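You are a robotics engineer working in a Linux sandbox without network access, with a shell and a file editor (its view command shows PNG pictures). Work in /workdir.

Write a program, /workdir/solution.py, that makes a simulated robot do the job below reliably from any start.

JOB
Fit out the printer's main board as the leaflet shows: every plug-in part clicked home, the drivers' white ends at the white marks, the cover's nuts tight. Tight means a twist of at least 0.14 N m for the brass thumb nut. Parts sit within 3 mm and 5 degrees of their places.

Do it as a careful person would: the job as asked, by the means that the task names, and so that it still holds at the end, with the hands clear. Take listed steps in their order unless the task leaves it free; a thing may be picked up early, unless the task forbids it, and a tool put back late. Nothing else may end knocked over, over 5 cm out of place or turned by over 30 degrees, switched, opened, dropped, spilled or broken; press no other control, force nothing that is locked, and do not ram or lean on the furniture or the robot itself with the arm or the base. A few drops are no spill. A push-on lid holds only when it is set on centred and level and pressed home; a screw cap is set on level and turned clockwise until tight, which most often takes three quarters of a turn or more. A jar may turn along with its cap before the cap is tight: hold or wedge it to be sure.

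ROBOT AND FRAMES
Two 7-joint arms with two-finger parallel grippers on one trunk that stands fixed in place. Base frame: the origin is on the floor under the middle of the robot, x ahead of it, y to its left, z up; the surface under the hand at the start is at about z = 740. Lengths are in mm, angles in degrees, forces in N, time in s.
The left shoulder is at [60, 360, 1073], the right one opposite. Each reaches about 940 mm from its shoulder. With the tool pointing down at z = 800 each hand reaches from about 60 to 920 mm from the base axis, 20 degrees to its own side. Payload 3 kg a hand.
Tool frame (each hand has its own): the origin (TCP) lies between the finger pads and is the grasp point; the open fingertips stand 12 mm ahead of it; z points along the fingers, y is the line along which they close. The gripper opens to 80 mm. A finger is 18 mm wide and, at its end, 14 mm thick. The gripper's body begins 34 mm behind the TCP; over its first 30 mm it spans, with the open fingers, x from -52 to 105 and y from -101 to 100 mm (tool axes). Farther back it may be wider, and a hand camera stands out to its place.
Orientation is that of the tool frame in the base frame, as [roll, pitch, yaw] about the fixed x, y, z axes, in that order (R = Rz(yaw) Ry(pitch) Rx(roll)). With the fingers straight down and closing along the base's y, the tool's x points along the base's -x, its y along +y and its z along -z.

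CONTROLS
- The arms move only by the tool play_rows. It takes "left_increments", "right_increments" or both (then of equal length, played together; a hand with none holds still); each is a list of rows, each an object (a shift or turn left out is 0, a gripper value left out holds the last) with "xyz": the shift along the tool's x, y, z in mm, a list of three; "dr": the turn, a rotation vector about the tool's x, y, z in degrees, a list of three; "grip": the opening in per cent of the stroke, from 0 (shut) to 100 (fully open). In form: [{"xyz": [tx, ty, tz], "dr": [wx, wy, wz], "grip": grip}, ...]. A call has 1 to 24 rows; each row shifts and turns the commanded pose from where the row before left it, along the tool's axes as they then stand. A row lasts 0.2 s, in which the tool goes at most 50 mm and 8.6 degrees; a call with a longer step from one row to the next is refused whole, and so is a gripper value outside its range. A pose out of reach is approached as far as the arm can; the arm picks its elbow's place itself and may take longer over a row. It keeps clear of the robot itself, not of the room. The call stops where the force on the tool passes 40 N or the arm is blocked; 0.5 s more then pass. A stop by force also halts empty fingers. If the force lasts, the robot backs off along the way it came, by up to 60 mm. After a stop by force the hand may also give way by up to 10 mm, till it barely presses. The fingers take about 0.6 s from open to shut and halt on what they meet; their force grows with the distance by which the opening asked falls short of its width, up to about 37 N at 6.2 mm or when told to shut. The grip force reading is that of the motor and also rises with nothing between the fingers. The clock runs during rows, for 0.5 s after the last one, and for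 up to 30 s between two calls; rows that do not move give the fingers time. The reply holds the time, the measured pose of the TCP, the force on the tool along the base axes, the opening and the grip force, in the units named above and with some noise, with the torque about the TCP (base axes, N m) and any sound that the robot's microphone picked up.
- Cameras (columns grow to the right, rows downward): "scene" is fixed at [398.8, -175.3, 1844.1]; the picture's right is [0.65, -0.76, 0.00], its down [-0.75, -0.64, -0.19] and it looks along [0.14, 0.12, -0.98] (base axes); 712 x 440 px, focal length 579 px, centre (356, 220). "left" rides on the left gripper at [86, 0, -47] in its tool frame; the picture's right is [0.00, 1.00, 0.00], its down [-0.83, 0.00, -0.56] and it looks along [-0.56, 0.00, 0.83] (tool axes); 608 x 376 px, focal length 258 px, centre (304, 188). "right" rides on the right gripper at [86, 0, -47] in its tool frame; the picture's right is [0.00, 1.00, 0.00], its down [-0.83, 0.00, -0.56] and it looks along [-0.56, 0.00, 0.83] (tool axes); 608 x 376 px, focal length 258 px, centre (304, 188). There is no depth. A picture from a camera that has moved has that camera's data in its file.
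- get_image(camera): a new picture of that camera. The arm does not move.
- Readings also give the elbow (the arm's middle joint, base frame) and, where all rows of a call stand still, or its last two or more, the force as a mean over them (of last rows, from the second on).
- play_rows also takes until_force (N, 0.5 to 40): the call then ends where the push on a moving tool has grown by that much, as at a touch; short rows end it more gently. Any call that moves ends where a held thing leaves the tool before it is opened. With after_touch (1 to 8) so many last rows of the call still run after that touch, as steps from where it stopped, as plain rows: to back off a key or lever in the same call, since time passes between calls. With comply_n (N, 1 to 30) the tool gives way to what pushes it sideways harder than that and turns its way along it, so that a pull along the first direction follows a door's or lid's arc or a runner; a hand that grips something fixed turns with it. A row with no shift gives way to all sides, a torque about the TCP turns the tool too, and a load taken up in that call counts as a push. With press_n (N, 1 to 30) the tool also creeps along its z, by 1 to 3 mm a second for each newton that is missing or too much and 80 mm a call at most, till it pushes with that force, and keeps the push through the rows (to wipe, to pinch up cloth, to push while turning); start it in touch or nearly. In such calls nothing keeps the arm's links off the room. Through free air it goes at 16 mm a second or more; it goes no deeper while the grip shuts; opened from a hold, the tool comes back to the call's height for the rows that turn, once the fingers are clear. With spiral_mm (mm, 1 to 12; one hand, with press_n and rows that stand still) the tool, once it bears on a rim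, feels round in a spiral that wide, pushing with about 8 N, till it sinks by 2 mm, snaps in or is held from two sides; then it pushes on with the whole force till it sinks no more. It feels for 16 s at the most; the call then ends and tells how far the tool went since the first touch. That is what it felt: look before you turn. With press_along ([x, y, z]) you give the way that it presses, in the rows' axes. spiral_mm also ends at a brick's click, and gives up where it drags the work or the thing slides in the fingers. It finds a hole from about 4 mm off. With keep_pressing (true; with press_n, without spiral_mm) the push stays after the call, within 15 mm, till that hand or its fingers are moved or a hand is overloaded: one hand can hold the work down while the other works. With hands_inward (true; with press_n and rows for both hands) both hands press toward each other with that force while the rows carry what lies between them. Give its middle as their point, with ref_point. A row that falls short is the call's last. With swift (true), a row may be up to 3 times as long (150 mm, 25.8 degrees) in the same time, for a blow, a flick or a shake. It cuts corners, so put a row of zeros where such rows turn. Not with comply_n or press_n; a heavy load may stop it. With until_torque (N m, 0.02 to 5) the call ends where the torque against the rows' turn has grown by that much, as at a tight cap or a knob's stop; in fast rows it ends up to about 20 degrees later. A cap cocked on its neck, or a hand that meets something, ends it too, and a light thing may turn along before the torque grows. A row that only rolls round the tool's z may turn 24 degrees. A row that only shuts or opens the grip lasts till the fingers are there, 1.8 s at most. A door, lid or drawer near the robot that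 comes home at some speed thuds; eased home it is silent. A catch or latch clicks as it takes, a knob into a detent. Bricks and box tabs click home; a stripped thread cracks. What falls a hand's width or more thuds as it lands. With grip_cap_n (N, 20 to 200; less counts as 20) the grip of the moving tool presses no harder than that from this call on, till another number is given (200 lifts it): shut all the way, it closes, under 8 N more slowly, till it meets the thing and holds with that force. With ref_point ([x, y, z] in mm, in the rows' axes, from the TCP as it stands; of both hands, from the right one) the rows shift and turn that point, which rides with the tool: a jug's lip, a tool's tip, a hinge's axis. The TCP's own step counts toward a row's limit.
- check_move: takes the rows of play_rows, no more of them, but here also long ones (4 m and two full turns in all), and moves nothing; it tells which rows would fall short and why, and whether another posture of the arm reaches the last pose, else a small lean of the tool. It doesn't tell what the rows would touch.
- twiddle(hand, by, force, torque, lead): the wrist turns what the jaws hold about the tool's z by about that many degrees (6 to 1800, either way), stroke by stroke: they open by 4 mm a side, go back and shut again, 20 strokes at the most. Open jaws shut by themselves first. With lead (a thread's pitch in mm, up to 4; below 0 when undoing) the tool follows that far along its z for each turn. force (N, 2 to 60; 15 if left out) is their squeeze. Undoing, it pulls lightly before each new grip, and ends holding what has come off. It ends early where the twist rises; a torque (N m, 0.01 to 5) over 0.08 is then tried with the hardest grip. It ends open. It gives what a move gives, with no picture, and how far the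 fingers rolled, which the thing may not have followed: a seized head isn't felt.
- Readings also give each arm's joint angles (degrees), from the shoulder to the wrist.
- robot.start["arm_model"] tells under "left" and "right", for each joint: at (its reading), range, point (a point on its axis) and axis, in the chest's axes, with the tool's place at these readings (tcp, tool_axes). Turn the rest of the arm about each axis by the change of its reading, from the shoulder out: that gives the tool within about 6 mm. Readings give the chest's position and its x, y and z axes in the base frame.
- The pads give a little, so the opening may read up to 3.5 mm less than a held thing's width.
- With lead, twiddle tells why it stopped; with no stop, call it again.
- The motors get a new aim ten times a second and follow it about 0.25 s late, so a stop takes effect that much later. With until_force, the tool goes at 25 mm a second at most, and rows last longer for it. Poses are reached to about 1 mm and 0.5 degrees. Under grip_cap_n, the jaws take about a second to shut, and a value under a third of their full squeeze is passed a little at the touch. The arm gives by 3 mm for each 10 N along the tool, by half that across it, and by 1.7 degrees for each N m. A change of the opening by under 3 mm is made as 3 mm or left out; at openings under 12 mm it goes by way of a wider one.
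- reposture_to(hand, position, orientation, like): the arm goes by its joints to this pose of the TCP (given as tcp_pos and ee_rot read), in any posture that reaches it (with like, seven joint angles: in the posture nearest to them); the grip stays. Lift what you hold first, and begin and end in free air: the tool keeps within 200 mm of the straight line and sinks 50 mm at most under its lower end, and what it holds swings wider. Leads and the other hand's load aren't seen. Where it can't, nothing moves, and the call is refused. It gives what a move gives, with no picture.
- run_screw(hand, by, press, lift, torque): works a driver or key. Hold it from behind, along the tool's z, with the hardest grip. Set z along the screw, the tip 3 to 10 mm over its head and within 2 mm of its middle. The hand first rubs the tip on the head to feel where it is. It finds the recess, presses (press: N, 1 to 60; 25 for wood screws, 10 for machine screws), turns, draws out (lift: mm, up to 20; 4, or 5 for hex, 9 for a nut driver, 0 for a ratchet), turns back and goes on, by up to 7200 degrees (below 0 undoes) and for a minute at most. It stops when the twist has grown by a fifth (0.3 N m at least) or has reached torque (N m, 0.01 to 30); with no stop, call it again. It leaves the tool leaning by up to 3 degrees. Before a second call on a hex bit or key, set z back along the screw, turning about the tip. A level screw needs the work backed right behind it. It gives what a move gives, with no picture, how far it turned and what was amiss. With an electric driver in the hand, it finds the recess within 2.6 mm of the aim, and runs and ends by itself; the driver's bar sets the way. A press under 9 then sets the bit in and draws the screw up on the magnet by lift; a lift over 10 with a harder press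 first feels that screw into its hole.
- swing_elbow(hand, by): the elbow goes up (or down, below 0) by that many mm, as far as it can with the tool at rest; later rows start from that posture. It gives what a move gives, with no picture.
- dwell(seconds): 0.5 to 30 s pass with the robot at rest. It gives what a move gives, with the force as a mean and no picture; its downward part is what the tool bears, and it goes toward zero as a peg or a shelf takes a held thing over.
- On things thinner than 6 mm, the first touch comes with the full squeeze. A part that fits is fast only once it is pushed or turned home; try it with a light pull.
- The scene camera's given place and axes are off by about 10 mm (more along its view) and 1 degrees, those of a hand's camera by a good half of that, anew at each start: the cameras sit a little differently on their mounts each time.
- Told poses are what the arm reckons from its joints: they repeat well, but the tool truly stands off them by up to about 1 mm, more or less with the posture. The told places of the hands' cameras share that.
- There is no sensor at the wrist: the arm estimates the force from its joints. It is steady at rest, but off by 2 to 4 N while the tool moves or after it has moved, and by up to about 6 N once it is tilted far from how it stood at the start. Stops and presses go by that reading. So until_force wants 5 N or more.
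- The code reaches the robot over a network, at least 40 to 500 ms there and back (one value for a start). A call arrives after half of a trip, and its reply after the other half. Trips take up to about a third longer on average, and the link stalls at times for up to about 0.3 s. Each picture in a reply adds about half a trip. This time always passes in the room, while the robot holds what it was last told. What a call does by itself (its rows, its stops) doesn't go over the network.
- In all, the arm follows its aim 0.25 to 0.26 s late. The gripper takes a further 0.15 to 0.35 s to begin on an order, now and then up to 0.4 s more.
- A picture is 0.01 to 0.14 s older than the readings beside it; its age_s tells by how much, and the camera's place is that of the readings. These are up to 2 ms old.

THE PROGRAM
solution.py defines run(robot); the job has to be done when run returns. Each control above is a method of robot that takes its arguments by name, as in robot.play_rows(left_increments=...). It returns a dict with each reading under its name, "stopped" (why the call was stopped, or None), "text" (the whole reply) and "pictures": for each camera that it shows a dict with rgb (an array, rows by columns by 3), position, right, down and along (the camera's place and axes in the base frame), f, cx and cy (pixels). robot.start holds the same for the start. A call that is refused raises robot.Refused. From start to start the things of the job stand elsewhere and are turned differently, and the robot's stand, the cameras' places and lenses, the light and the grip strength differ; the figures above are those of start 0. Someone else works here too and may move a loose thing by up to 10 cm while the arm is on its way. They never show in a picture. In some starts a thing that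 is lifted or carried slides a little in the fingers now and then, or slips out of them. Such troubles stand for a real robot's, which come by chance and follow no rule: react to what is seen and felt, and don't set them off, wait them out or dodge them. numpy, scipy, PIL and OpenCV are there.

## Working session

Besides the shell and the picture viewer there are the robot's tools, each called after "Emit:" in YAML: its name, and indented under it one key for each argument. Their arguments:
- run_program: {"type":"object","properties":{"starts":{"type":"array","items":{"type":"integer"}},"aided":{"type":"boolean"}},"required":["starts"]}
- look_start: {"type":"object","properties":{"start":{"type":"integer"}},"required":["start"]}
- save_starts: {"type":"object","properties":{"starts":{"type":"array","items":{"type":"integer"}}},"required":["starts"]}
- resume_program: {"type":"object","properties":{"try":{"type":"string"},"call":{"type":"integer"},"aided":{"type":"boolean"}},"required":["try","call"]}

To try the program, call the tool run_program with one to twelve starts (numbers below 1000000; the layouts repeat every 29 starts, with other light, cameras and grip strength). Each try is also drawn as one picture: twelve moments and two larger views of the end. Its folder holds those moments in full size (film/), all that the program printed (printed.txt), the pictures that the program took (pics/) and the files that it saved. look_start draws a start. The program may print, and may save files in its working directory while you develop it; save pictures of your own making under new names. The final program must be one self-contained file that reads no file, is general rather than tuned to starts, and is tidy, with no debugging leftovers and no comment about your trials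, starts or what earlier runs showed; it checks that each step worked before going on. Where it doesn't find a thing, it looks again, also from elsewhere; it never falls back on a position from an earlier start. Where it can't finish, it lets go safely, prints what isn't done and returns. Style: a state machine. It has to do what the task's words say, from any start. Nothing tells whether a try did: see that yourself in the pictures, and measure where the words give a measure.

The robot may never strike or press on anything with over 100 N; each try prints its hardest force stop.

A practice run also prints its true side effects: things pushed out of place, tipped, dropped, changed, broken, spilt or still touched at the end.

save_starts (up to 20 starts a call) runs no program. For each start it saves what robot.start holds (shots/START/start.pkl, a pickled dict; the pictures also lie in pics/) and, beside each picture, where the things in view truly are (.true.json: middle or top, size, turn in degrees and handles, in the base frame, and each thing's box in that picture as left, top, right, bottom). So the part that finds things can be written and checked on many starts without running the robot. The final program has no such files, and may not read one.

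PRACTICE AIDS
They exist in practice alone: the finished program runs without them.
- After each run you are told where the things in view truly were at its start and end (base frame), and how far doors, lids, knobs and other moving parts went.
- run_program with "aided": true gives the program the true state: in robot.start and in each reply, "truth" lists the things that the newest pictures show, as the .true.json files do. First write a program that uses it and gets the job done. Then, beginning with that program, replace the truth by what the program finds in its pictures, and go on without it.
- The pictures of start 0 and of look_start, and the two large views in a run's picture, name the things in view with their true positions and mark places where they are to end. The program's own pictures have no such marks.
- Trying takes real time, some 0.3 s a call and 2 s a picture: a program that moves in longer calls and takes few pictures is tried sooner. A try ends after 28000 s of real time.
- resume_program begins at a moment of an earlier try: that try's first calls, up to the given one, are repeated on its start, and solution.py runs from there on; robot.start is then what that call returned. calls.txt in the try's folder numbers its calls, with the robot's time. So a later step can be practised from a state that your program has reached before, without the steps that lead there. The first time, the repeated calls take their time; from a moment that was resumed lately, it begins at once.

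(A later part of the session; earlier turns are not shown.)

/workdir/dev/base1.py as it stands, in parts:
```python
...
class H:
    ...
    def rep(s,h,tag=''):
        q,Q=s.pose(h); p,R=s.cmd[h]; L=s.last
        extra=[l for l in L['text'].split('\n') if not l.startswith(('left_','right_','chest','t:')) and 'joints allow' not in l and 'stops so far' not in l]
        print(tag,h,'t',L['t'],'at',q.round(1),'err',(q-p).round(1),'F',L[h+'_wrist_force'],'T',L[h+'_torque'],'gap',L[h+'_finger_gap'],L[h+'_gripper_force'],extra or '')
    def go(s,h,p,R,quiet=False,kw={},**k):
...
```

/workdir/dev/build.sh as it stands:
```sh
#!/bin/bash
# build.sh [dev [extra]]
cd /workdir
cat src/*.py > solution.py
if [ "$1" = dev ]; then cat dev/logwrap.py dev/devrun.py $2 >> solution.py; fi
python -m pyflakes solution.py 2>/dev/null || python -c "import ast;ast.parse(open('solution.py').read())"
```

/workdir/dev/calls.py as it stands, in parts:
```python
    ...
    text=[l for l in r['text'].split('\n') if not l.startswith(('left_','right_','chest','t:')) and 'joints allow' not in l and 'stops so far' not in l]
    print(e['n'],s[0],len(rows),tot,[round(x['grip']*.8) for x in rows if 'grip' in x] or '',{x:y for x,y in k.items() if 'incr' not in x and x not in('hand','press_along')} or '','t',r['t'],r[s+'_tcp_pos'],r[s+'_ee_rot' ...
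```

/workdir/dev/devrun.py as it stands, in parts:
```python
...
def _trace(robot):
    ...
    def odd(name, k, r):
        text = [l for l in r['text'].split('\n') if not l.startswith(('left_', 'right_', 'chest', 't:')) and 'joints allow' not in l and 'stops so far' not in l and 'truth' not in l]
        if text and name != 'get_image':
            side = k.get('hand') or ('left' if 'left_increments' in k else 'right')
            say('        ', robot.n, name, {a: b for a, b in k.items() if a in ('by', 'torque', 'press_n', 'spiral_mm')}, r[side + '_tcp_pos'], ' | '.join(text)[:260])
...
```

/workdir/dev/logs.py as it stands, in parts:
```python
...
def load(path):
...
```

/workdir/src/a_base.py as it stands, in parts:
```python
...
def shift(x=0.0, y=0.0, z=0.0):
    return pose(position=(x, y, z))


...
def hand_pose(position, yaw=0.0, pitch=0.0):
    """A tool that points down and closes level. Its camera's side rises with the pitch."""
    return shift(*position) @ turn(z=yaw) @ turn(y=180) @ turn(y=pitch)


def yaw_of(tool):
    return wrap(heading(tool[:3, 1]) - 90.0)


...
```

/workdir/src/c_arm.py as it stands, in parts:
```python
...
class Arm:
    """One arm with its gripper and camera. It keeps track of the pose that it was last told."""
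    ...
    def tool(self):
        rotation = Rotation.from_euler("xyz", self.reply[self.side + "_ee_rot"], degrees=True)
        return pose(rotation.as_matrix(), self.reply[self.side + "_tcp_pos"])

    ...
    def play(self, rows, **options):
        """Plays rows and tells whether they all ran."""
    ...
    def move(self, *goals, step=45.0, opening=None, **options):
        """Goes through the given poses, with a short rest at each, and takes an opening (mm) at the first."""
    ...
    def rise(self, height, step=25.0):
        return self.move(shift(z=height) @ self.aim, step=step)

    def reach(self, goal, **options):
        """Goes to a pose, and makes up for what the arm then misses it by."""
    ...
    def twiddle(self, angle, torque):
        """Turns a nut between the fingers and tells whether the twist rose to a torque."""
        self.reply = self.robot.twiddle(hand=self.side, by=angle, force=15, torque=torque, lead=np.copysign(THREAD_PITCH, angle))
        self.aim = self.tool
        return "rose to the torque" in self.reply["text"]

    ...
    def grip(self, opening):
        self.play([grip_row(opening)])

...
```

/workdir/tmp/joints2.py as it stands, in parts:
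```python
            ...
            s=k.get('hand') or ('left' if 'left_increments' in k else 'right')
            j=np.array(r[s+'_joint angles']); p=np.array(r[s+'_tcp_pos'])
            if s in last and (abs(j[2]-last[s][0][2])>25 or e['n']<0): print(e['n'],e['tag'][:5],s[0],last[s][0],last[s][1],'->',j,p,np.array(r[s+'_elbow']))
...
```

```bash
cd /workdir; python dev/calls.py 017_start3 470 486 j | cut -c1-420; python dev/calls.py 017_start3 496 510 j | cut -c1-420;  grep -n twiddle runs/017_start1/trace.txt | cut -c1-260
```

```text
470 l 2 [-0.5 -0.2 -1.2]   t 915.2 [518.8, 134.0, 770.4] [-179.7, -0.1, 68.2] F [0.9, 1.0, -1.2] g 31.5 [-26.3, 42.6, 47.1, 128.2, -59.3, 35.4, -45.8] 
471 l 2 [ 0.   0.4 -0.4]   t 916.5 [519.5, 134.0, 770.9] [-179.7, -0.1, 68.2] F [0.2, 0.3, -1.9] g 31.5 [-26.3, 42.6, 47.1, 128.1, -59.1, 35.5, -45.9] 
472 l 2 [-0.   0.  15.2]  {'until_force': 10} t 918.1 [519.0, 134.0, 755.8] [-179.7, -0.1, 68.1] F [-0.6, 0.3, 2.0] g 31.5 [-24.6, 44.3, 44.9, 127.2, -61.0, 34.5, -44.7] 
473 l 1 [0 0 0] [0]  t 919.6 [519.0, 134.1, 755.7] [-179.7, -0.1, 68.2] F [-0.4, 0.5, 2.0] g 18.3 [-24.6, 44.3, 44.9, 127.2, -61.0, 34.5, -44.7] 
474 l 4 [  0.   0. -45.]   t 921.2 [519.4, 133.5, 800.3] [-179.7, -0.1, 68.2] F [0.1, -0.5, -1.0] g 18.3 [-30.1, 39.5, 52.0, 129.7, -55.5, 37.7, -48.2] 
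-- aim
475 l 18 [-34.  169.7 -34.2]   t 925.8 [581.0, -44.7, 834.2] [-180.0, 0.0, -14.3] F [-1.2, 0.2, 2.8] g 18.3 [-11.2, 60.1, 60.1, 97.5, -59.8, 60.3, -124.2] 
476 pic left
-- insert
477 l 2 [-0.5  0.9  9.3]  {'until_force': 8} t 927.8 [580.6, -45.6, 825.3] [179.9, 0.0, -14.7] F [-0.7, 0.2, 1.1] g 18.3 [-10.6, 60.8, 59.4, 97.2, -60.3, 59.8, -124.5] 
478 l 2 [-0.   0.  11.5]  {'until_force': 7} t 929.1 [580.0, -45.0, 820.4] [180.0, -0.1, -14.7] F [0.9, -0.1, 0.7] g 18.3 [-10.4, 61.0, 58.8, 97.3, -60.6, 59.2, -124.3] stopped in row 1 (left hand): the force on the tool changed by as much as was asked; the commanded pose now lies on the row's line, as far along as the tool got
-- screw
479 l 0   {'by': 800, 'force': 15, 'torque': 0.1, 'lead': np.float64(0.8)} t 987.6 [579.9, -45.5, 819.4] [-179.7, -0.2, 85.0] F [-0.5, -0.4, -0.1] g 29.5 [16.6, 41.9, 23.6, 100.3, -23.1, 43.1, -43.0] fingers rolled: 800.0 | strokes: 6
480 l 0   {'by': 800, 'force': 15, 'torque': 0.1, 'lead': np.float64(0.8)} t 1038.3 [579.8, -45.6, 818.9] [-179.2, 0.8, 4.6] F [0.5, -0.8, 0.5] g 30.1 [7.6, 45.9, 34.3, 98.8, -33.6, 47.2, -117.6] fingers rolled: 800.0 | strokes: 6
481 l 0   {'by': 800, 'force': 15, 'torque': 0.1, 'lead': np.float64(0.8)} t 1085.0 [580.4, -45.4, 819.2] [-178.2, 0.3, 29.3] F [-0.6, -0.5, -0.8] g 29.5 [12.2, 44.1, 29.1, 98.5, -28.5, 46.7, -95.7] fingers rolled: 572.0 | strokes: 5 | stopped: the twist at the wrist rose to the torque asked for
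482 l 0   {'by': 40, 'force': 15, 'torque': 0.18, 'lead': np.float64(0.8)} t 1091.9 [579.9, -45.5, 819.4] [-178.9, 1.3, -10.6] F [1.7, 0.7, -0.7] g 29.5 [6.6, 46.7, 35.8, 98.1, -35.3, 48.8, -131.9] fingers rolled: 40.0 | strokes: 1
483 l 0   {'by': 40, 'force': 15, 'torque': 0.15, 'lead': np.float64(0.8)} t 1099.5 [580.0, -45.3, 819.5] [-179.9, 1.8, -50.5] F [0.0, 0.8, 1.4] g 29.3 [1.9, 49.7, 42.0, 97.5, -41.6, 51.5, -168.5] fingers rolled: 40.0 | strokes: 1
484 l 0   {'by': 40, 'force': 15, 'torque': 0.15, 'lead': np.float64(0.8)} t 1113.6 [579.9, -45.6, 819.5] [-179.3, 1.7, -29.1] F [0.3, 0.4, 0.9] g 29.5 [4.6, 47.9, 38.4, 97.8, -37.8, 50.0, -149.1] fingers rolled: 40.0 | strokes: 2
485 l 3 [ -1.3  -0.3 -45. ]   t 1115.0 [579.4, -45.6, 864.7] [-179.7, 2.0, -29.1] F [1.4, 0.2, -0.3] g 29.5 [2.5, 43.7, 41.4, 98.4, -34.6, 53.8, -150.9] 
-- check
486 pic left
-- choose
-- look
496 l 1 [0 0 0] [0]  t 1137.1 [593.6, 153.8, 755.9] [-179.7, -0.2, 177.9] F [1.6, 0.6, 1.4] g 18.5 [18.5, 36.1, 2.3, 119.8, -2.5, 24.3, 20.5] 
497 l 4 [  0.   0. -45.]   t 1138.7 [594.6, 154.4, 800.7] [-179.7, -0.2, 177.9] F [1.3, -0.9, -1.4] g 18.5 [18.1, 30.0, 2.7, 121.4, -2.1, 28.7, 20.2] 
-- aim
498 l 13 [ -18.5 -210.4  -36. ]   t 1142.2 [679.4, -46.0, 836.5] [179.8, -0.3, -135.4] F [0.3, -0.1, 1.3] g 18.5 [35.8, 50.9, -3.6, 76.0, 3.7, 53.4, 75.9] 
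499 pic left
-- insert
500 l 2 [ 0.2  0.  11.3]  {'until_force': 8} t 1144.4 [679.5, -45.8, 825.2] [179.8, -0.3, -135.4] F [1.0, -0.9, 1.9] g 18.5 [35.8, 52.0, -3.5, 75.8, 3.8, 52.5, 75.8] 
501 l 2 [-0.   0.  11.5]  {'until_force': 7} t 1145.9 [679.5, -45.6, 820.3] [179.8, -0.3, -135.4] F [-0.4, -1.3, 2.0] g 18.5 [35.8, 52.4, -3.5, 75.8, 3.8, 52.1, 75.8] stopped in row 2 (left hand): the force on the tool changed by as much as was asked; the commanded pose now lies on the row's line, as far along as the tool got
-- screw
502 l 0   {'by': 800, 'force': 15, 'torque': 0.1, 'lead': np.float64(0.8)} t 1187.4 [680.4, -45.4, 820.0] [-179.8, 0.1, -35.9] F [0.6, -1.1, 0.3] g 29.7 [8.8, 59.3, 35.3, 74.1, -36.3, 57.8, -165.8] fingers rolled: 800.0 | strokes: 5
503 l 0   {'by': 800, 'force': 15, 'torque': 0.1, 'lead': np.float64(0.8)} t 1245.6 [680.2, -45.2, 819.6] [-179.4, -0.3, 64.0] F [1.0, 1.2, 0.2] g 29.7 [20.2, 54.6, 18.1, 74.6, -18.5, 54.3, -73.8] fingers rolled: 800.0 | strokes: 6
504 l 0   {'by': 800, 'force': 15, 'torque': 0.1, 'lead': np.float64(0.8)} t 1293.0 [680.2, -44.9, 819.6] [-179.5, -0.3, 74.8] F [1.7, 0.1, 0.6] g 30.4 [21.5, 54.1, 16.2, 74.9, -16.4, 53.8, -64.0] fingers rolled: 571.0 | strokes: 6 | stopped: the twist at the wrist rose to the torque asked for
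505 l 0   {'by': 40, 'force': 15, 'torque': 0.18, 'lead': np.float64(0.8)} t 1300.0 [680.4, -45.1, 819.7] [-179.3, 0.0, 34.9] F [-0.3, -0.9, -1.1] g 29.3 [17.0, 55.6, 22.9, 74.3, -23.3, 55.2, -100.7] fingers rolled: 40.0 | strokes: 1
506 l 0   {'by': 40, 'force': 15, 'torque': 0.15, 'lead': np.float64(0.8)} t 1307.8 [680.5, -45.3, 819.9] [-179.7, 0.5, -5.0] F [0.0, -0.5, 0.8] g 29.3 [12.7, 57.5, 29.3, 73.9, -29.7, 56.8, -137.9] fingers rolled: 40.0 | strokes: 1
507 l 0   {'by': 40, 'force': 15, 'torque': 0.15, 'lead': np.float64(0.8)} t 1321.3 [680.2, -45.4, 820.0] [-180.0, 0.7, -36.6] F [0.4, 0.0, 0.7] g 29.0 [9.8, 59.1, 34.0, 73.6, -34.4, 58.2, -167.4] fingers rolled: 22.0 | strokes: 2 | stopped: the twist at the wrist rose to the torque asked for
508 l 3 [ -0.5   0.  -45. ]   t 1322.7 [680.5, -44.8, 864.4] [-180.0, 0.6, -36.5] F [-0.2, -1.2, -0.9] g 29.0 [8.8, 55.0, 35.5, 74.4, -32.9, 61.5, -168.0] 
509 l 1 [0 0 0]   t 1323.7 [680.0, -45.2, 865.3] [179.9, 0.8, -16.0] F [1.3, -0.1, 0.1] g 29.0 [10.6, 53.9, 32.5, 74.6, -29.5, 60.6, -148.9] 
-- check
510 pic left
-- choose
-- look
187:         517 twiddle {'by': 800, 'torque': 0.1} [579.8, -44.4, 817.7] fingers rolled: 800.0 | strokes: 6
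188:         518 twiddle {'by': 800, 'torque': 0.1} [579.3, -44.1, 815.9] fingers rolled: 800.0 | strokes: 6
189:         519 twiddle {'by': 800, 'torque': 0.1} [579.8, -44.3, 814.4] fingers rolled: 532.0 | strokes: 5 | stopped: the twist at the wrist rose to the torque asked for
190:         520 twiddle {'by': 40, 'torque': 0.18} [579.3, -44.0, 814.4] fingers rolled: 40.0 | strokes: 1
191:         521 twiddle {'by': 40, 'torque': 0.15} [578.6, -44.0, 814.8] fingers rolled: 40.0 | strokes: 2
192:         522 twiddle {'by': 40, 'torque': 0.15} [578.4, -43.9, 814.9] fingers rolled: 1.0 | strokes: 2 | stopped: the twist at the wrist rose to the torque asked for
205:         547 twiddle {'by': 800, 'torque': 0.1} [680.0, -43.9, 816.4] fingers rolled: 800.0 | strokes: 6
206:         548 twiddle {'by': 800, 'torque': 0.1} [679.6, -44.3, 813.7] fingers rolled: 800.0 | strokes: 6
207:         549 twiddle {'by': 800, 'torque': 0.1} [680.3, -43.7, 811.7] fingers rolled: 600.0 | strokes: 5 | stopped: the twist at the wrist rose to the torque asked for
208:         550 twiddle {'by': 40, 'torque': 0.18} [680.2, -44.1, 811.6] fingers rolled: 40.0 | strokes: 2
209:         551 twiddle {'by': 40, 'torque': 0.15} [680.2, -43.9, 811.2] fingers rolled: 40.0 | strokes: 3
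210:         552 twiddle {'by': 40, 'torque': 0.15} [680.5, -44.1, 811.5] fingers rolled: 40.0 | strokes: 1
262:         663 twiddle {'by': 800, 'torque': 0.1} [680.0, -194.5, 819.6] fingers rolled: 800.0 | strokes: 6
263:         664 twiddle {'by': 800, 'torque': 0.1} [679.9, -194.3, 818.5] fingers rolled: 800.0 | strokes: 6
264:         665 twiddle {'by': 800, 'torque': 0.1} [679.9, -194.5, 817.4] fingers rolled: 572.0 | strokes: 5 | stopped: the twist at the wrist rose to the torque asked for
265:         666 twiddle {'by': 40, 'torque': 0.18} [680.2, -194.8, 817.5] fingers rolled: 40.0 | strokes: 2
266:         667 twiddle {'by': 40, 'torque': 0.15} [680.5, -195.3, 817.3] fingers rolled: 2.0 | strokes: 2 | stopped: the twist at the wrist rose to the torque asked for
277:         687 twiddle {'by': 800, 'torque': 0.1} [579.6, -194.0, 815.5] fingers rolled: 800.0 | strokes: 6
278:         688 twiddle {'by': 800, 'torque': 0.1} [579.8, -194.3, 813.3] fingers rolled: 800.0 | strokes: 6
279:         689 twiddle {'by': 800, 'torque': 0.1} [580.1, -194.5, 811.0] fingers rolled: 561.0 | strokes: 6 | stopped: the twist at the wrist rose to the torque asked for
280:         690 twiddle {'by': 40, 'torque': 0.18} [579.9, -194.0, 810.9] fingers rolled: 40.0 | strokes: 1
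281:         691 twiddle {'by': 40, 'torque': 0.15} [580.5, -193.7, 810.8] fingers rolled: 40.0 | strokes: 1
282:         692 twiddle {'by': 40, 'torque': 0.15} [580.2, -194.1, 810.7] fingers rolled: 40.0 | strokes: 1
```

```bash
cd /workdir; cat > dev/exp1.py <<'E'


def _text(r): return ' | '.join(l for l in r['text'].split('\n') if not l.startswith(('left_','right_','chest','t:')) and 'joints allow' not in l and 'stops so far' not in l and 'truth' not in l)[:200]
def _arm(robot, side):
    a = Arm.__new__(Arm); a.robot, a.side, a.outward = robot, side, 1.0 if side == 'left' else -1.0
    a.reply = robot.start; a.aim = a.tool; a.shoulder = np.array([60, 360 * a.outward, 1073.0]); a.snapped = False
    return a
def _show(a, tag):
    r, s = a.reply, a.side
    print(tag, 't', r['t'], r[s + '_tcp_pos'], r[s + '_ee_rot'], 'F', r[s + '_wrist_force'], 'T', r[s + '_torque'], 'g', a.gap, r[s + '_gripper_force'], np.round(r[s + '_joint angles']), _text(r))
def _nut(robot):
    a = _arm(robot, 'left'); _show(a, 'start'); z0 = a.tool[2, 3]
    for _ in range(4):
        hit = a.twiddle(800, 0.1); _show(a, 'tw')
        if hit: break
    for rep in range(2):
        a.reach(hand_pose((*a.tool[:2, 3], z0 - 5.5), yaw_of(a.tool) if rep == 0 else yaw_of(a.tool) + 60)); _show(a, 'squared')
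        a.play([{}] * 4); _show(a, 'open')
        a.grip(0); a.play([{}] * 4); _show(a, 'shut')
        for k in range(9):
            a.play([{'dr': [0, 0, 4.0 if k < 5 else 10.0]}] + [{}] * 4); _show(a, 'roll%d' % k)
        a.grip(30); a.play([{}] * 4); _show(a, 'open')
    a.grip(0); a.play([{}] * 4); _show(a, 'shut')
    for k in range(8):
        a.play([{'dr': [0, 0, -3.0 if k < 5 else -8.0]}] + [{}] * 4); _show(a, 'undo%d' % k)
    a.grip(30); a.rise(50)
def _post(robot):
    a = _arm(robot, 'right')
    def rep(p, like):
        try:
            a.reply = robot.reposture_to(hand='right', position=list(p), orientation=[180, 0, 180], like=like); a.aim = a.tool; _show(a, '  REPOSTURE')
        except robot.Refused as e: print('  refused', e)
    def wind(n):
        for k in range(n):
            a.move(hand_pose((600, -170, 900), -60)); a.move(hand_pose((450, -200, 880), 80)); a.move(hand_pose((600, -170, 900), 60))
        _show(a, 'wound')
    nominal = [-15, 15, 0, 120, 0, 45, -15]
    wind(1); rep((600, -170, 900), nominal)
    wind(1); a.move(hand_pose((400, -430, 1000))); _show(a, 'park'); rep((400, -430, 1000), nominal); rep((600, -500, 950), nominal)
    wind(2); a.move(hand_pose((400, -430, 1000))); _show(a, 'park'); a.move(hand_pose((600, -170, 900), -60)); _show(a, 'out')
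    a.move(hand_pose((400, -430, 1000))); _show(a, 'park'); a.move(hand_pose((520, -470, 950))); _show(a, 'fold'); rep((520, -470, 950), nominal)
    wind(2); a.reply = robot.swing_elbow(hand='right', by=300); a.aim = a.tool; _show(a, 'swing')
    wind(2); a.move(hand_pose((400, -430, 1000))); _show(a, 'park'); a.move(hand_pose((520, -470, 950))); _show(a, 'fold')
    a.reply = robot.swing_elbow(hand='right', by=300); a.aim = a.tool; _show(a, 'swing'); rep((620, -500, 950), nominal)
    a.move(hand_pose((600, -170, 900), -60)); _show(a, 'out')
    a.move(hand_pose((620, -500, 950))); _show(a, 'park')
def run(robot):
    (_nut if robot.start['t'] > 10 else _post)(robot)
E
dev/build.sh dev dev/exp1.py
```

```text
(no output)
```

Emit:
run_program:
  starts: [0]
  aided: true

```text
start 0: the program ran to its end; ended at 112 s after 40 calls; force stops 0; side effects: none; picture: runs/018_start0/film.png
truly, at the start (base frame, mm): spacer sleeve middle [739.0, -41.0, 760.0], turned -103.0 degrees; spacer sleeve middle [814.0, 14.0, 760.0], turned -5.0 degrees; spacer sleeve middle [444.0, -50.0, 760.0], turned 152.0 degrees; spacer sleeve middle [517.0, -114.0, 760.0], turned -98.0 degrees; fan cover middle [710.0, -392.0, 752.0], turned 63.0 degrees; motor driver middle [375.0, 191.0, 751.0], turned 35.0 degrees; motor driver middle [648.0, 139.0, 751.0], turned -103.0 degrees; motor driver middle [644.0, 84.0, 751.0], turned 100.0 degrees; motor driver middle [484.0, -19.0, 751.0], turned 89.0 degrees; motor driver middle [519.0, -65.0, 751.0], turned 22.0 degrees; terminal block middle [519.0, -426.0, 751.0], turned 171.0 degrees; terminal block middle [561.0, -252.0, 751.0], turned 0.0 degrees; red fuse middle [513.0, 241.0, 743.0], turned 0.0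 degrees; blue fuse middle [787.0, -88.0, 743.0], turned -93.0 degrees; yellow relay middle [481.0, -138.0, 753.0], turned 2.0 degrees; brass thumb nut middle [512.0, 133.0, 748.0], turned 129.0 degrees
truly, at the end (base frame, mm): spacer sleeve middle [739.0, -41.0, 760.0], turned -103.0 degrees; spacer sleeve middle [814.0, 14.0, 760.0], turned -5.0 degrees; spacer sleeve middle [444.0, -50.0, 760.0], turned 152.0 degrees; spacer sleeve middle [517.0, -114.0, 760.0], turned -98.0 degrees; fan cover middle [710.0, -392.0, 752.0], turned 63.0 degrees; motor driver middle [375.0, 191.0, 751.0], turned 35.0 degrees; motor driver middle [648.0, 139.0, 751.0], turned -103.0 degrees; motor driver middle [644.0, 84.0, 751.0], turned 100.0 degrees; motor driver middle [484.0, -19.0, 751.0], turned 89.0 degrees; motor driver middle [519.0, -65.0, 751.0], turned 22.0 degrees; terminal block middle [519.0, -426.0, 751.0], turned 171.0 degrees; terminal block middle [561.0, -252.0, 751.0], turned 0.0 degrees; red fuse middle [513.0, 241.0, 743.0], turned 0.0 degrees; blue fuse middle [787.0, -88.0, 743.0], turned -93.0 degrees; yellow relay middle [481.0, -138.0, 753.0], turned 2.0 degrees; brass thumb nut middle [512.0, 133.0, 748.0], turned 129.0 degrees
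26.0 [600.5, -499.7, 949.8] [-180.0, -0.3, -179.9] F [-0.3, -0.2, 1.7] T [-0.15, -0.1, -0.08] g 80.1 0.1 [-17.  11.   3. 124.  -1.  46. -14.] 
wound t 46.0 [600.7, -169.8, 899.8] [-179.8, 0.0, -120.3] F [0.0, -1.1, 1.1] T [0.12, -0.01, 0.2] g 80.1 0.0 [  9.  18.  10. 122.  -5.  40. -37.] 
park t 48.6 [398.3, -428.6, 998.4] [180.0, 0.4, 179.8] F [-0.8, -1.1, 1.9] T [0.05, -0.06, 0.16] g 80.1 0.0 [-11. -31.  -0. 161.  -0.  50. -11.] 
out t 51.5 [600.4, -170.0, 899.9] [-179.9, -0.2, 120.2] F [-1.1, -0.7, 2.1] T [0.02, -0.32, 0.02] g 80.1 0.0 [  1.  19.  19. 122.  -9.  41.  85.] 
park t 54.1 [400.8, -430.3, 1000.3] [-179.9, 0.0, 180.0] F [0.7, 0.8, 1.1] T [-0.17, 0.18, 0.06] g 80.1 0.1 [-12. -30.   0. 160.   0.  51. -12.] 
fold t 55.7 [520.6, -470.7, 949.9] [-179.9, -0.1, 180.0] F [-0.7, -0.4, 1.5] T [0.08, -0.11, -0.05] g 80.1 0.1 [-13.  -2.  -1. 141.  -0.  41. -13.] 
  REPOSTURE t 56.5 [519.5, -469.8, 950.3] [-179.9, 0.0, 180.0] F [-0.3, -1.1, 1.1] T [0.03, 0.07, 0.05] g 80.1 0.1 [-13.  -2.  -1. 141.  -0.  41. -13.] 
wound t 76.7 [600.7, -169.1, 900.3] [179.8, 0.2, -120.0] F [-0.6, -0.4, 0.3] T [-0.12, -0.05, 0.1] g 80.1 0.1 [  6.  18.  14. 122.  -6.  40. -36.] 
swing t 77.6 [600.5, -169.1, 900.5] [179.9, 0.2, -119.9] F [-0.3, -1.1, -0.2] T [-0.1, -0.05, 0.07] g 80.1 0.1 [  6.  18.  14. 122.  -6.  40. -36.] right hand out of reach, approached as far as the arm can: row 1
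wound t 99.5 [600.1, -169.8, 900.2] [-180.0, -0.2, -120.2] F [-0.9, -1.2, 1.0] T [-0.03, -0.16, 0.13] g 80.1 0.1 [ 18.  18.   2. 122.  -1.  40. -40.] 
park t 102.1 [398.5, -428.6, 1000.7] [-179.9, 0.2, 179.8] F [0.5, 0.3, 1.4] T [0.09, 0.14, -0.02] g 80.1 0.1 [ -1. -32. -11. 160.  -8.  51.  -5.] 
fold t 103.8 [518.8, -469.2, 949.9] [-179.8, 0.0, 179.9] F [-0.8, -1.2, 1.7] T [0.16, -0.21, 0.12] g 80.1 0.1 [  2.  -2. -15. 141.  -1.  41. -12.] 
swing t 104.7 [518.7, -469.3, 950.2] [-179.8, 0.1, 179.9] F [-0.9, -1.3, 1.4] T [0.09, -0.17, 0.03] g 80.1 0.0 [  2.  -3. -15. 142.  -1.  41. -12.] right hand out of reach, approached as far as the arm can: row 1
  REPOSTURE t 106.1 [619.7, -500.3, 950.3] [-179.8, -0.1, -180.0] F [-0.2, -1.2, 0.7] T [0.11, -0.07, 0.07] g 80.1 0.0 [-14.  13.  -0. 120.  -0.  47. -14.] 
out t 108.9 [600.4, -169.5, 900.9] [179.8, 0.0, 120.2] F [0.1, 0.2, 1.3] T [-0.16, -0.08, -0.03] g 80.1 0.0 [ 15.  18.   4. 122.  -2.  40.  80.] 
park t 111.7 [620.1, -500.1, 950.5] [179.5, 0.2, 179.9] F [-0.2, 0.4, 1.2] T [0.02, -0.02, 0.03] g 80.1 0.0 [-13.  13.  -1. 120.   1.  47. -15.]
```

```bash
cd /workdir; head -8 runs/018_start0/printed.txt | cut -c1-220
```

```text
wound t 9.1 [600.2, -170.2, 900.3] [179.8, 0.0, -120.1] F [-1.3, -1.5, 2.2] T [0.27, -0.28, -0.04] g 80.1 0.0 [ -1.  19.  21. 122. -10.  41. -34.] 
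  REPOSTURE t 11.1 [599.8, -170.3, 900.2] [-179.9, 0.0, 179.8] F [0.8, 0.0, 1.2] T [0.03, 0.03, 0.06] g 80.1 0.0 [ 19.  18.   0. 122.  -0.  40.  20.] 
wound t 20.2 [599.9, -169.6, 899.9] [179.7, 0.0, -119.8] F [-0.4, 0.5, 0.6] T [-0.1, -0.14, 0.07] g 80.1 0.2 [ 16.  18.   4. 122.  -1.  40. -40.] 
park t 22.9 [400.4, -430.6, 999.2] [179.8, 0.0, -179.8] F [0.9, 0.6, 1.0] T [0.01, 0.16, 0.07] g 80.1 0.0 [ -2. -31. -10. 160.  -6.  51.  -7.] 
  REPOSTURE t 24.0 [400.1, -429.8, 1000.5] [179.9, 0.0, -179.7] F [0.2, -0.2, 0.6] T [-0.11, 0.16, 0.02] g 80.1 0.0 [-12. -31.   0. 160.   0.  51. -12.] 
  REPOSTURE t 26.0 [600.5, -499.7, 949.8] [-180.0, -0.3, -179.9] F [-0.3, -0.2, 1.7] T [-0.15, -0.1, -0.08] g 80.1 0.1 [-17.  11.   3. 124.  -1.  46. -14.] 
wound t 46.0 [600.7, -169.8, 899.8] [-179.8, 0.0, -120.3] F [0.0, -1.1, 1.1] T [0.12, -0.01, 0.2] g 80.1 0.0 [  9.  18.  10. 122.  -5.  40. -37.] 
park t 48.6 [398.3, -428.6, 998.4] [180.0, 0.4, 179.8] F [-0.8, -1.1, 1.9] T [0.05, -0.06, 0.16] g 80.1 0.0 [-11. -31.  -0. 161.  -0.  50. -11.] 
```

Emit:
resume_program:
  try: "017_start3"
  call: 478
  aided: true

```text
start 3: the program ran to its end; ended at 1159 s after 47 calls; force stops 0; side effects: none; picture: runs/019_start3/film.png
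truly, at the start (base frame, mm): spacer sleeve middle [509.0, -74.0, 760.0], turned -64.0 degrees; spacer sleeve middle [517.0, -124.0, 760.0], turned 35.0 degrees; spacer sleeve middle [798.0, -203.0, 760.0], turned 97.0 degrees; spacer sleeve middle [549.0, 71.0, 760.0], turned -177.0 degrees; fan cover middle [674.0, -376.0, 752.0], turned -123.0 degrees; motor driver middle [636.0, 182.0, 751.0], turned 93.0 degrees; motor driver middle [584.0, 59.0, 751.0], turned -1.0 degrees; motor driver middle [401.0, 43.0, 751.0], turned -66.0 degrees; motor driver middle [553.0, 172.0, 751.0], turned 77.0 degrees; motor driver middle [543.0, 20.0, 751.0], turned -69.0 degrees; terminal block middle [328.0, -197.0, 751.0], turned -168.0 degrees; terminal block middle [546.0, -230.0, 751.0], turned 142.0 degrees; red fuse middle [823.0, 217.0, 743.0], turned -24.0 degrees; blue fuse middle [724.0, -109.0, 743.0], turned 177.0 degrees; yellow relay middle [446.0, -206.0, 753.0], turned -179.0 degrees; brass thumb nut middle [694.0, 303.0, 748.0], turned -125.0 degrees
truly, at the end (base frame, mm): spacer sleeve middle [580.0, -195.0, 776.0], turned 119.0 degrees; spacer sleeve middle [680.0, -195.0, 776.0], turned -28.0 degrees; spacer sleeve middle [680.0, -45.0, 776.0], turned 136.0 degrees; spacer sleeve middle [580.0, -45.0, 776.0], turned -16.0 degrees; fan cover middle [630.0, -120.0, 808.0], turned -90.0 degrees; motor driver middle [650.0, -148.0, 767.0], turned -90.0 degrees; motor driver middle [650.0, -120.0, 767.0], turned -90.0 degrees; motor driver middle [650.0, -64.0, 767.0], turned -90.0 degrees; motor driver middle [650.0, -92.0, 767.0], turned -91.0 degrees; motor driver middle [650.0, -176.0, 767.0], turned -90.0 degrees; terminal block middle [602.0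, -68.0, 768.0], turned 90.0 degrees; terminal block middle [602.0, -96.0, 768.0], turned 90.0 degrees; red fuse middle [602.0, -123.0, 765.0], turned -90.0 degrees; blue fuse middle [602.0, -142.0, 765.0], turned 90.0 degrees; yellow relay middle [602.0, -170.0, 769.0], turned 90.0 degrees; brass thumb nut middle [694.0, 303.0, 748.0], turned -125.0 degrees
31.   44. -106.] 
roll3 t 1126.7 [579.7, -45.4, 815.2] [180.0, -0.1, 13.6] F [0.0, 2.2, 3.0] T [0.01, 0.26, 0.04] g 18.3 31.0 [  10.   45.   32.  100.  -32.   44. -109.] 
roll4 t 1128.5 [579.6, -45.4, 815.2] [179.9, -0.1, 9.7] F [1.6, -0.3, 1.5] T [0.12, 0.24, 0.06] g 18.3 30.8 [   9.   45.   32.  100.  -33.   44. -113.] 
roll5 t 1130.3 [580.5, -45.5, 815.5] [-180.0, -0.1, -0.4] F [-1.3, 2.9, 2.7] T [-0.01, 0.02, 0.09] g 18.3 31.1 [   8.   46.   34.  100.  -34.   45. -122.] 
roll6 t 1132.1 [580.6, -45.5, 815.5] [-180.0, -0.3, -10.4] F [1.8, 1.9, 1.3] T [-0.11, -0.02, 0.09] g 18.0 30.6 [   6.   46.   36.  100.  -36.   46. -131.] 
roll7 t 1133.9 [580.2, -45.4, 815.5] [180.0, -0.3, -20.4] F [0.9, -1.2, -0.5] T [0.02, 0.06, 0.06] g 18.3 30.9 [   5.   47.   37.  100.  -38.   46. -140.] 
roll8 t 1135.8 [580.1, -45.4, 815.6] [179.9, -0.2, -30.4] F [0.3, -0.3, 0.3] T [0.11, -0.05, 0.16] g 18.5 30.8 [   4.   48.   39.   99.  -39.   47. -149.] 
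open t 1138.8 [580.1, -45.4, 815.6] [180.0, -0.2, -30.4] F [0.6, 0.5, 0.0] T [-0.02, -0.01, 0.14] g 30.4 0.1 [   4.   48.   39.   99.  -40.   47. -149.] 
shut t 1141.7 [580.1, -45.4, 815.6] [180.0, -0.2, -30.4] F [1.1, -0.6, -0.1] T [0.13, -0.08, 0.1] g 18.5 31.1 [   4.   48.   39.   99.  -40.   47. -149.] 
undo0 t 1143.5 [580.2, -45.5, 815.6] [180.0, -0.1, -27.6] F [1.3, -0.1, -0.4] T [0.19, -0.04, 0.01] g 18.3 31.0 [   4.   48.   38.   99.  -39.   47. -147.] 
undo1 t 1145.3 [580.2, -45.4, 815.6] [180.0, -0.2, -24.5] F [2.0, 0.2, -1.9] T [-0.26, 0.14, 0.03] g 18.3 31.5 [   4.   48.   38.   99.  -38.   47. -144.] 
undo2 t 1147.1 [580.1, -45.4, 815.6] [180.0, -0.2, -21.4] F [2.6, -2.2, -0.7] T [0.11, 0.27, 0.0] g 18.3 30.6 [   5.   47.   37.  100.  -38.   46. -141.] 
undo3 t 1148.9 [580.1, -45.4, 815.6] [179.9, -0.2, -18.4] F [0.7, -2.7, -0.6] T [0.15, 0.09, 0.01] g 18.3 30.8 [   5.   47.   37.  100.  -37.   46. -138.] 
undo4 t 1150.8 [580.0, -45.4, 815.6] [180.0, -0.2, -15.6] F [-0.5, 0.4, 1.1] T [-0.21, -0.02, 0.01] g 18.0 30.9 [   6.   47.   36.  100.  -37.   46. -136.] 
undo5 t 1152.5 [580.0, -45.4, 815.6] [180.0, -0.1, -7.5] F [-2.0, 0.9, 1.7] T [0.1, -0.01, 0.05] g 18.0 31.0 [   7.   46.   35.  100.  -36.   46. -128.] 
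undo6 t 1154.3 [580.0, -45.5, 815.6] [180.0, -0.1, 0.3] F [-1.0, 1.5, 2.0] T [0.05, 0.0, 0.17] g 18.0 30.8 [   8.   46.   34.  100.  -34.   45. -121.] 
undo7 t 1156.1 [580.0, -45.5, 815.6] [179.9, -0.1, 8.5] F [2.0, -2.6, -0.2] T [-0.07, 0.19, 0.12] g 18.0 30.4 [   9.   45.   32.  100.  -33.   44. -114.]
```

```bash
cd /workdir; head -24 runs/019_start3/printed.txt | cut -c1-260; python - <<'E'
import pickle
f=open('/workdir/runs/017_start3/log.pkl','rb')
while True:
    try: e=pickle.load(f)
    except Exception: break
    if e.get('n') in (481,484,485) and e['call']!='note': print(e['reply']['text'][-900:]); print([k for k in e['reply']])
    if e.get('n') in (486,) and e['call']!='note': print([t for t in e['reply']['truth'] if 'nut' in t['name']], [t['name'] for t in e['reply']['truth']])
E
```

```text
start t 929.1 [580.0, -45.3, 820.5] [-180.0, -0.1, -14.7] F [0.9, -0.1, 0.7] T [-0.04, 0.09, -0.11] g 18.3 30.7 [ -10.   61.   59.   97.  -61.   59. -124.] stopped in row 1 (left hand): the force on the tool changed by as much as was asked; the commanded pose 
tw t 987.6 [579.9, -45.2, 819.6] [-179.7, -0.2, 85.0] F [-0.5, -0.4, -0.1] T [0.1, -0.02, 0.14] g 29.5 0.1 [ 17.  42.  24. 100. -23.  43. -43.] fingers rolled: 800.0 | strokes: 6
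tw t 1038.3 [579.9, -45.5, 818.8] [-179.2, 0.8, 4.6] F [0.5, -0.8, 0.5] T [0.19, 0.26, 0.08] g 30.1 0.1 [   8.   46.   34.   99.  -34.   47. -118.] fingers rolled: 800.0 | strokes: 6
tw t 1085.0 [580.5, -45.4, 819.2] [-178.2, 0.3, 29.3] F [-0.6, -0.5, -0.8] T [0.0, -0.02, -0.02] g 29.5 0.0 [ 12.  44.  29.  98. -28.  47. -96.] fingers rolled: 572.0 | strokes: 5 | stopped: the twist at the wrist rose to the torque asked for
squared t 1087.4 [580.2, -45.3, 814.7] [-179.8, 0.1, 29.3] F [0.6, 0.2, 1.0] T [-0.04, 0.06, 0.08] g 29.5 0.1 [ 12.  44.  29. 100. -29.  44. -95.] 
open t 1089.0 [580.1, -45.3, 814.7] [-179.8, 0.1, 29.3] F [0.6, 0.2, 0.9] T [-0.03, 0.08, 0.07] g 29.5 0.0 [ 12.  44.  29. 100. -29.  44. -95.] 
shut t 1092.0 [580.1, -45.2, 814.7] [-179.8, 0.1, 29.3] F [0.0, 1.4, 1.9] T [-0.05, 0.08, 0.04] g 18.5 30.8 [ 12.  44.  29. 100. -29.  44. -95.] 
roll0 t 1093.8 [580.1, -45.2, 814.7] [-179.9, 0.1, 25.4] F [0.1, 1.7, 2.9] T [0.05, 0.1, 0.08] g 18.3 30.2 [ 11.  44.  30. 100. -30.  44. -99.] 
roll1 t 1095.6 [580.1, -45.2, 814.7] [-179.9, 0.0, 21.5] F [-0.3, 2.0, 3.1] T [-0.1, 0.27, 0.12] g 18.3 30.2 [  11.   44.   30.  100.  -31.   44. -102.] 
roll2 t 1097.3 [580.1, -45.2, 814.7] [180.0, 0.0, 17.3] F [0.8, -0.1, 1.0] T [-0.24, -0.05, -0.03] g 18.3 31.3 [  10.   45.   31.  100.  -31.   44. -106.] 
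roll3 t 1099.2 [580.1, -45.2, 814.7] [179.9, -0.1, 13.4] F [1.5, -0.6, 1.7] T [-0.11, 0.18, 0.23] g 18.3 31.1 [  10.   45.   32.  100.  -32.   44. -109.] 
roll4 t 1100.9 [580.0, -45.3, 814.7] [179.9, -0.1, 9.5] F [2.2, -2.3, 1.2] T [-0.03, 0.15, 0.15] g 18.3 30.8 [   9.   45.   32.  100.  -33.   44. -113.] 
roll5 t 1102.8 [580.1, -45.3, 814.8] [-180.0, -0.2, -0.5] F [1.1, 0.5, 2.4] T [0.15, 0.15, 0.01] g 18.0 31.1 [   8.   46.   34.  100.  -35.   45. -122.] 
roll6 t 1104.5 [580.2, -45.3, 814.8] [180.0, -0.2, -10.5] F [2.8, -1.9, 0.2] T [0.2, 0.14, -0.08] g 18.0 30.7 [   6.   47.   36.  100.  -36.   46. -131.] 
roll7 t 1106.3 [580.1, -45.3, 814.8] [180.0, -0.2, -20.3] F [1.6, -1.3, 1.8] T [0.24, 0.04, 0.16] g 18.3 31.1 [   5.   47.   37.  100.  -38.   46. -140.] 
roll8 t 1108.2 [580.1, -45.2, 814.9] [-179.8, -0.1, -30.5] F [0.2, 0.0, 1.1] T [0.01, -0.04, 0.02] g 18.5 30.5 [   4.   48.   39.   99.  -40.   47. -149.] 
open t 1111.0 [580.1, -45.2, 814.9] [-179.8, -0.1, -30.5] F [0.1, 0.7, 1.1] T [-0.07, -0.02, -0.03] g 30.4 0.0 [   4.   48.   39.   99.  -40.   47. -149.] 
squared t 1115.0 [579.7, -45.4, 815.2] [-180.0, 0.0, 29.7] F [0.2, -0.5, 1.2] T [0.06, 0.01, 0.17] g 30.4 0.1 [ 12.  44.  29. 100. -29.  44. -95.] 
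open t 1116.7 [579.7, -45.4, 815.2] [-180.0, 0.0, 29.7] F [0.3, -0.6, 1.2] T [0.07, 0.01, 0.17] g 30.4 0.1 [ 12.  44.  29. 100. -29.  44. -95.] 
shut t 1119.5 [579.7, -45.6, 815.2] [179.9, 0.0, 29.6] F [0.1, 0.4, 2.8] T [0.08, 0.09, 0.13] g 18.3 30.4 [ 12.  44.  29. 100. -29.  44. -95.] 
roll0 t 1121.3 [579.8, -45.5, 815.2] [179.9, 0.0, 25.8] F [1.7, -2.9, 0.8] T [0.04, 0.0, 0.05] g 18.3 31.6 [ 11.  44.  30. 100. -30.  44. -98.] 
roll1 t 1123.1 [579.8, -45.5, 815.2] [179.9, -0.1, 21.7] F [2.5, -1.3, 1.5] T [-0.05, 0.09, 0.19] g 18.3 31.2 [  11.   44.   30.  100.  -30.   44. -102.] 
roll2 t 1124.9 [579.8, -45.5, 815.2] [180.0, -0.1, 17.7] F [0.3, 2.6, 3.5] T [-0.11, 0.11, 0.19] g 18.3 30.9 [  10.   45.   31.  100.  -31.   44. -106.] 
roll3 t 1126.7 [579.7, -45.4, 815.2] [180.0, -0.1, 13.6] F [0.0, 2.2, 3.0] T [0.01, 0.26, 0.04] g 18.3 31.0 [  10.   45.   32.  100.  -32.   44. -109.] 
t: 1085.0
left_tcp_pos: [580.4, -45.4, 819.2]
left_ee_rot: [-178.2, 0.3, 29.3]
left_wrist_force: [-0.6, -0.5, -0.8]
left_mean force: [-0.51, -0.36, -0.7]
left_torque: [0.0, -0.02, -0.02]
left_finger_gap: 29.5
left_gripper_force: 0.1
left_joint angles: [12.2, 44.1, 29.1, 98.5, -28.5, 46.7, -95.7]
left_elbow: [317.0, 263.2, 1249.9]
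right_tcp_pos: [400.3, -430.2, 998.8]
right_ee_rot: [179.8, -0.3, -179.8]
right_wrist_force: [1.3, 2.8, 1.8]
right_mean force: [1.28, 2.83, 1.82]
right_torque: [-0.36, 0.12, 0.0]
right_finger_gap: 79.6
right_gripper_force: 0.1
right_joint angles: [-60.7, -44.4, 49.8, 157.4, 37.6, 61.2, -41.3]
right_elbow: [25.0, -170.0, 1336.1]
chest position: [-0.0, 0.0, 1072.8]
chest axes: [[1.0, 0.0, 0.0], [0.0, 1.0, 0.0], [0.0, 0.0, 1.0]]
fingers rolled: 572.0
strokes: 5
stopped: the twist at the wrist rose to the torque asked for
['stopped', 'text', 't', 'left_tcp_pos', 'left_ee_rot', 'left_wrist_force', 'left_mean force', 'left_torque', 'left_finger_gap', 'left_gripper_force', 'left_joint angles', 'left_elbow', 'right_tcp_pos', 'right_ee_rot', 'right_wrist_force', 'right_mean force', 'right_torque', 'right_finger_gap', 'right_gripper_force', 'right_joint angles', 'right_elbow', 'chest position', 'chest axes', 'fingers rolled', 'strokes', 'truth']
t: 1113.6
left_tcp_pos: [579.9, -45.6, 819.5]
left_ee_rot: [-179.3, 1.7, -29.1]
left_wrist_force: [0.3, 0.4, 0.9]
left_mean force: [0.57, 0.49, 0.81]
left_torque: [-0.04, 0.0, 0.15]
left_finger_gap: 29.5
left_gripper_force: 0.0
left_joint angles: [4.6, 47.9, 38.4, 97.8, -37.8, 50.0, -149.1]
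left_elbow: [333.2, 286.1, 1237.0]
right_tcp_pos: [400.3, -430.2, 998.8]
right_ee_rot: [179.8, -0.3, -179.8]
right_wrist_force: [-0.5, 1.3, 1.8]
right_mean force: [-0.56, 1.36, 1.85]
right_torque: [-0.21, -0.04, 0.02]
right_finger_gap: 79.6
right_gripper_force: 0.0
right_joint angles: [-60.7, -44.4, 49.7, 157.4, 37.6, 61.2, -41.2]
right_elbow: [25.0, -170.0, 1336.1]
chest position: [-0.0, 0.0, 1072.8]
chest axes: [[1.0, 0.0, 0.0], [0.0, 1.0, 0.0], [0.0, 0.0, 1.0]]
fingers rolled: 40.0
strokes: 2
['stopped', 'text', 't', 'left_tcp_pos', 'left_ee_rot', 'left_wrist_force', 'left_mean force', 'left_torque', 'left_finger_gap', 'left_gripper_force', 'left_joint angles', 'left_elbow', 'right_tcp_pos', 'right_ee_rot', 'right_wrist_force', 'right_mean force', 'right_torque', 'right_finger_gap', 'right_gripper_force', 'right_joint angles', 'right_elbow', 'chest position', 'chest axes', 'fingers rolled', 'strokes', 'truth']
t: 1115.0
left_tcp_pos: [579.4, -45.6, 864.7]
left_ee_rot: [-179.7, 2.0, -29.1]
left_wrist_force: [1.4, 0.2, -0.3]
left_torque: [0.04, 0.23, 0.03]
left_finger_gap: 29.5
left_gripper_force: 0.0
left_joint angles: [2.5, 43.7, 41.4, 98.4, -34.6, 53.8, -150.9]
left_elbow: [320.0, 293.9, 1259.1]
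right_tcp_pos: [400.4, -430.2, 998.8]
right_ee_rot: [179.8, -0.3, -179.8]
right_wrist_force: [-2.4, 1.3, 1.2]
right_torque: [-0.13, -0.23, 0.02]
right_finger_gap: 79.6
right_gripper_force: 0.2
right_joint angles: [-60.7, -44.4, 49.7, 157.4, 37.6, 61.2, -41.2]
right_elbow: [25.0, -170.0, 1336.1]
left joints allow a turn about the tool's z of: [70.0, -320.0]
chest position: [-0.0, 0.0, 1072.8]
chest axes: [[1.0, 0.0, 0.0], [0.0, 1.0, 0.0], [0.0, 0.0, 1.0]]
['stopped', 'text', 't', 'left_tcp_pos', 'left_ee_rot', 'left_wrist_force', 'left_torque', 'left_finger_gap', 'left_gripper_force', 'left_joint angles', 'left_elbow', 'right_tcp_pos', 'right_ee_rot', 'right_wrist_force', 'right_torque', 'right_finger_gap', 'right_gripper_force', 'right_joint angles', 'right_elbow', "left joints allow a turn about the tool's z of", 'chest position', 'chest axes', 'truth']
[{'name': 'brass thumb nut', 'centre': [694.0, 303.0, 748.0], 'size': [19.0, 19.0, 16.0], 'yaw': -125.0, 'tilt': 0, 'foot_top_z': [740.0, 756.0]}] ['spacer sleeve', 'spacer sleeve', 'spacer sleeve', 'spacer sleeve', 'fan cover', 'motor driver', 'motor driver', 'motor driver', 'motor driver', 'motor driver', 'terminal block', 'terminal block', 'red fuse', 'blue fuse', 'yellow relay', 'brass thumb nut']
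```

```bash
cd /workdir; python - <<'E'
s=open('dev/exp1.py').read()
head=s[:s.index('def _nut')]
open('dev/exphead.py','w').write(head)
open('dev/exp2.py','w').write(head+'''
def _yaw(robot):
    t = [x for x in robot.get_image(camera='left')['truth'] if 'nut' in x['name']]
    return t and (t[0]['centre'], t[0]['yaw'], t[0]['tilt'], {k: v for k, v in t[0].items() if k not in ('name', 'centre', 'size', 'yaw', 'tilt', 'foot_top_z')})
def _sh(a, tag):
    r, s = a.reply, a.side
    print(tag, 't', r['t'], r[s + '_tcp_pos'], r[s + '_ee_rot'], 'Tz', r[s + '_torque'][2], 'g', a.gap, _text(r)[:120], _yaw(a.robot))
def run(robot):
    a = _arm(robot, 'left'); a.grip(30); a.rise(60)
    a.move(hand_pose((694, 303, 880), 0)); a.reach(hand_pose((694, 303, 772), 0)); a.move(hand_pose((694, 303, 755.8), 0), until_force=10); a.grip(0); _sh(a, 'picked')
    a.rise(120); a.move(hand_pose((679.7, -45.4, 870), -60)); a.reach(hand_pose((679.7, -45.4, 826), -60)); a.move(shift(z=-11.5) @ a.aim, until_force=7); _sh(a, 'set')
    for _ in range(4):
        hit = a.twiddle(800, 0.1); _sh(a, 'tw')
        if hit: break
    def seat():
        a.reach(hand_pose((679.9, -45.3, 814.5), -60))
    for torque in (0.12, 0.14, 0.16, 0.18, 0.2, 0.25, 0.3):
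        seat(); a.twiddle(60, torque); _sh(a, 'tw%.2f' % torque)
    for torque in (0.08, 0.12, 0.15, 0.18, 0.21, 0.25):
        seat(); a.grip(0); a.play([{'dr': [0, 0, 4.0]}] * 10, until_torque=torque); _sh(a, 'rows%.2f' % torque); a.grip(30)
    for torque in (0.03, 0.05, 0.08):
        seat(); a.play([{'dr': [0, 0, 4.0]}] * 10, until_torque=torque); _sh(a, 'free%.2f' % torque)
    for torque in (0.2, 0.15, 0.12, 0.08):
        seat(); a.grip(0); a.play([{'dr': [0, 0, -2.0]}] * 10, until_torque=torque); _sh(a, 'undo%.2f' % torque); a.grip(30)
    a.rise(50)
''')
E
dev/build.sh dev dev/exp2.py
```

```text
(no output)
```

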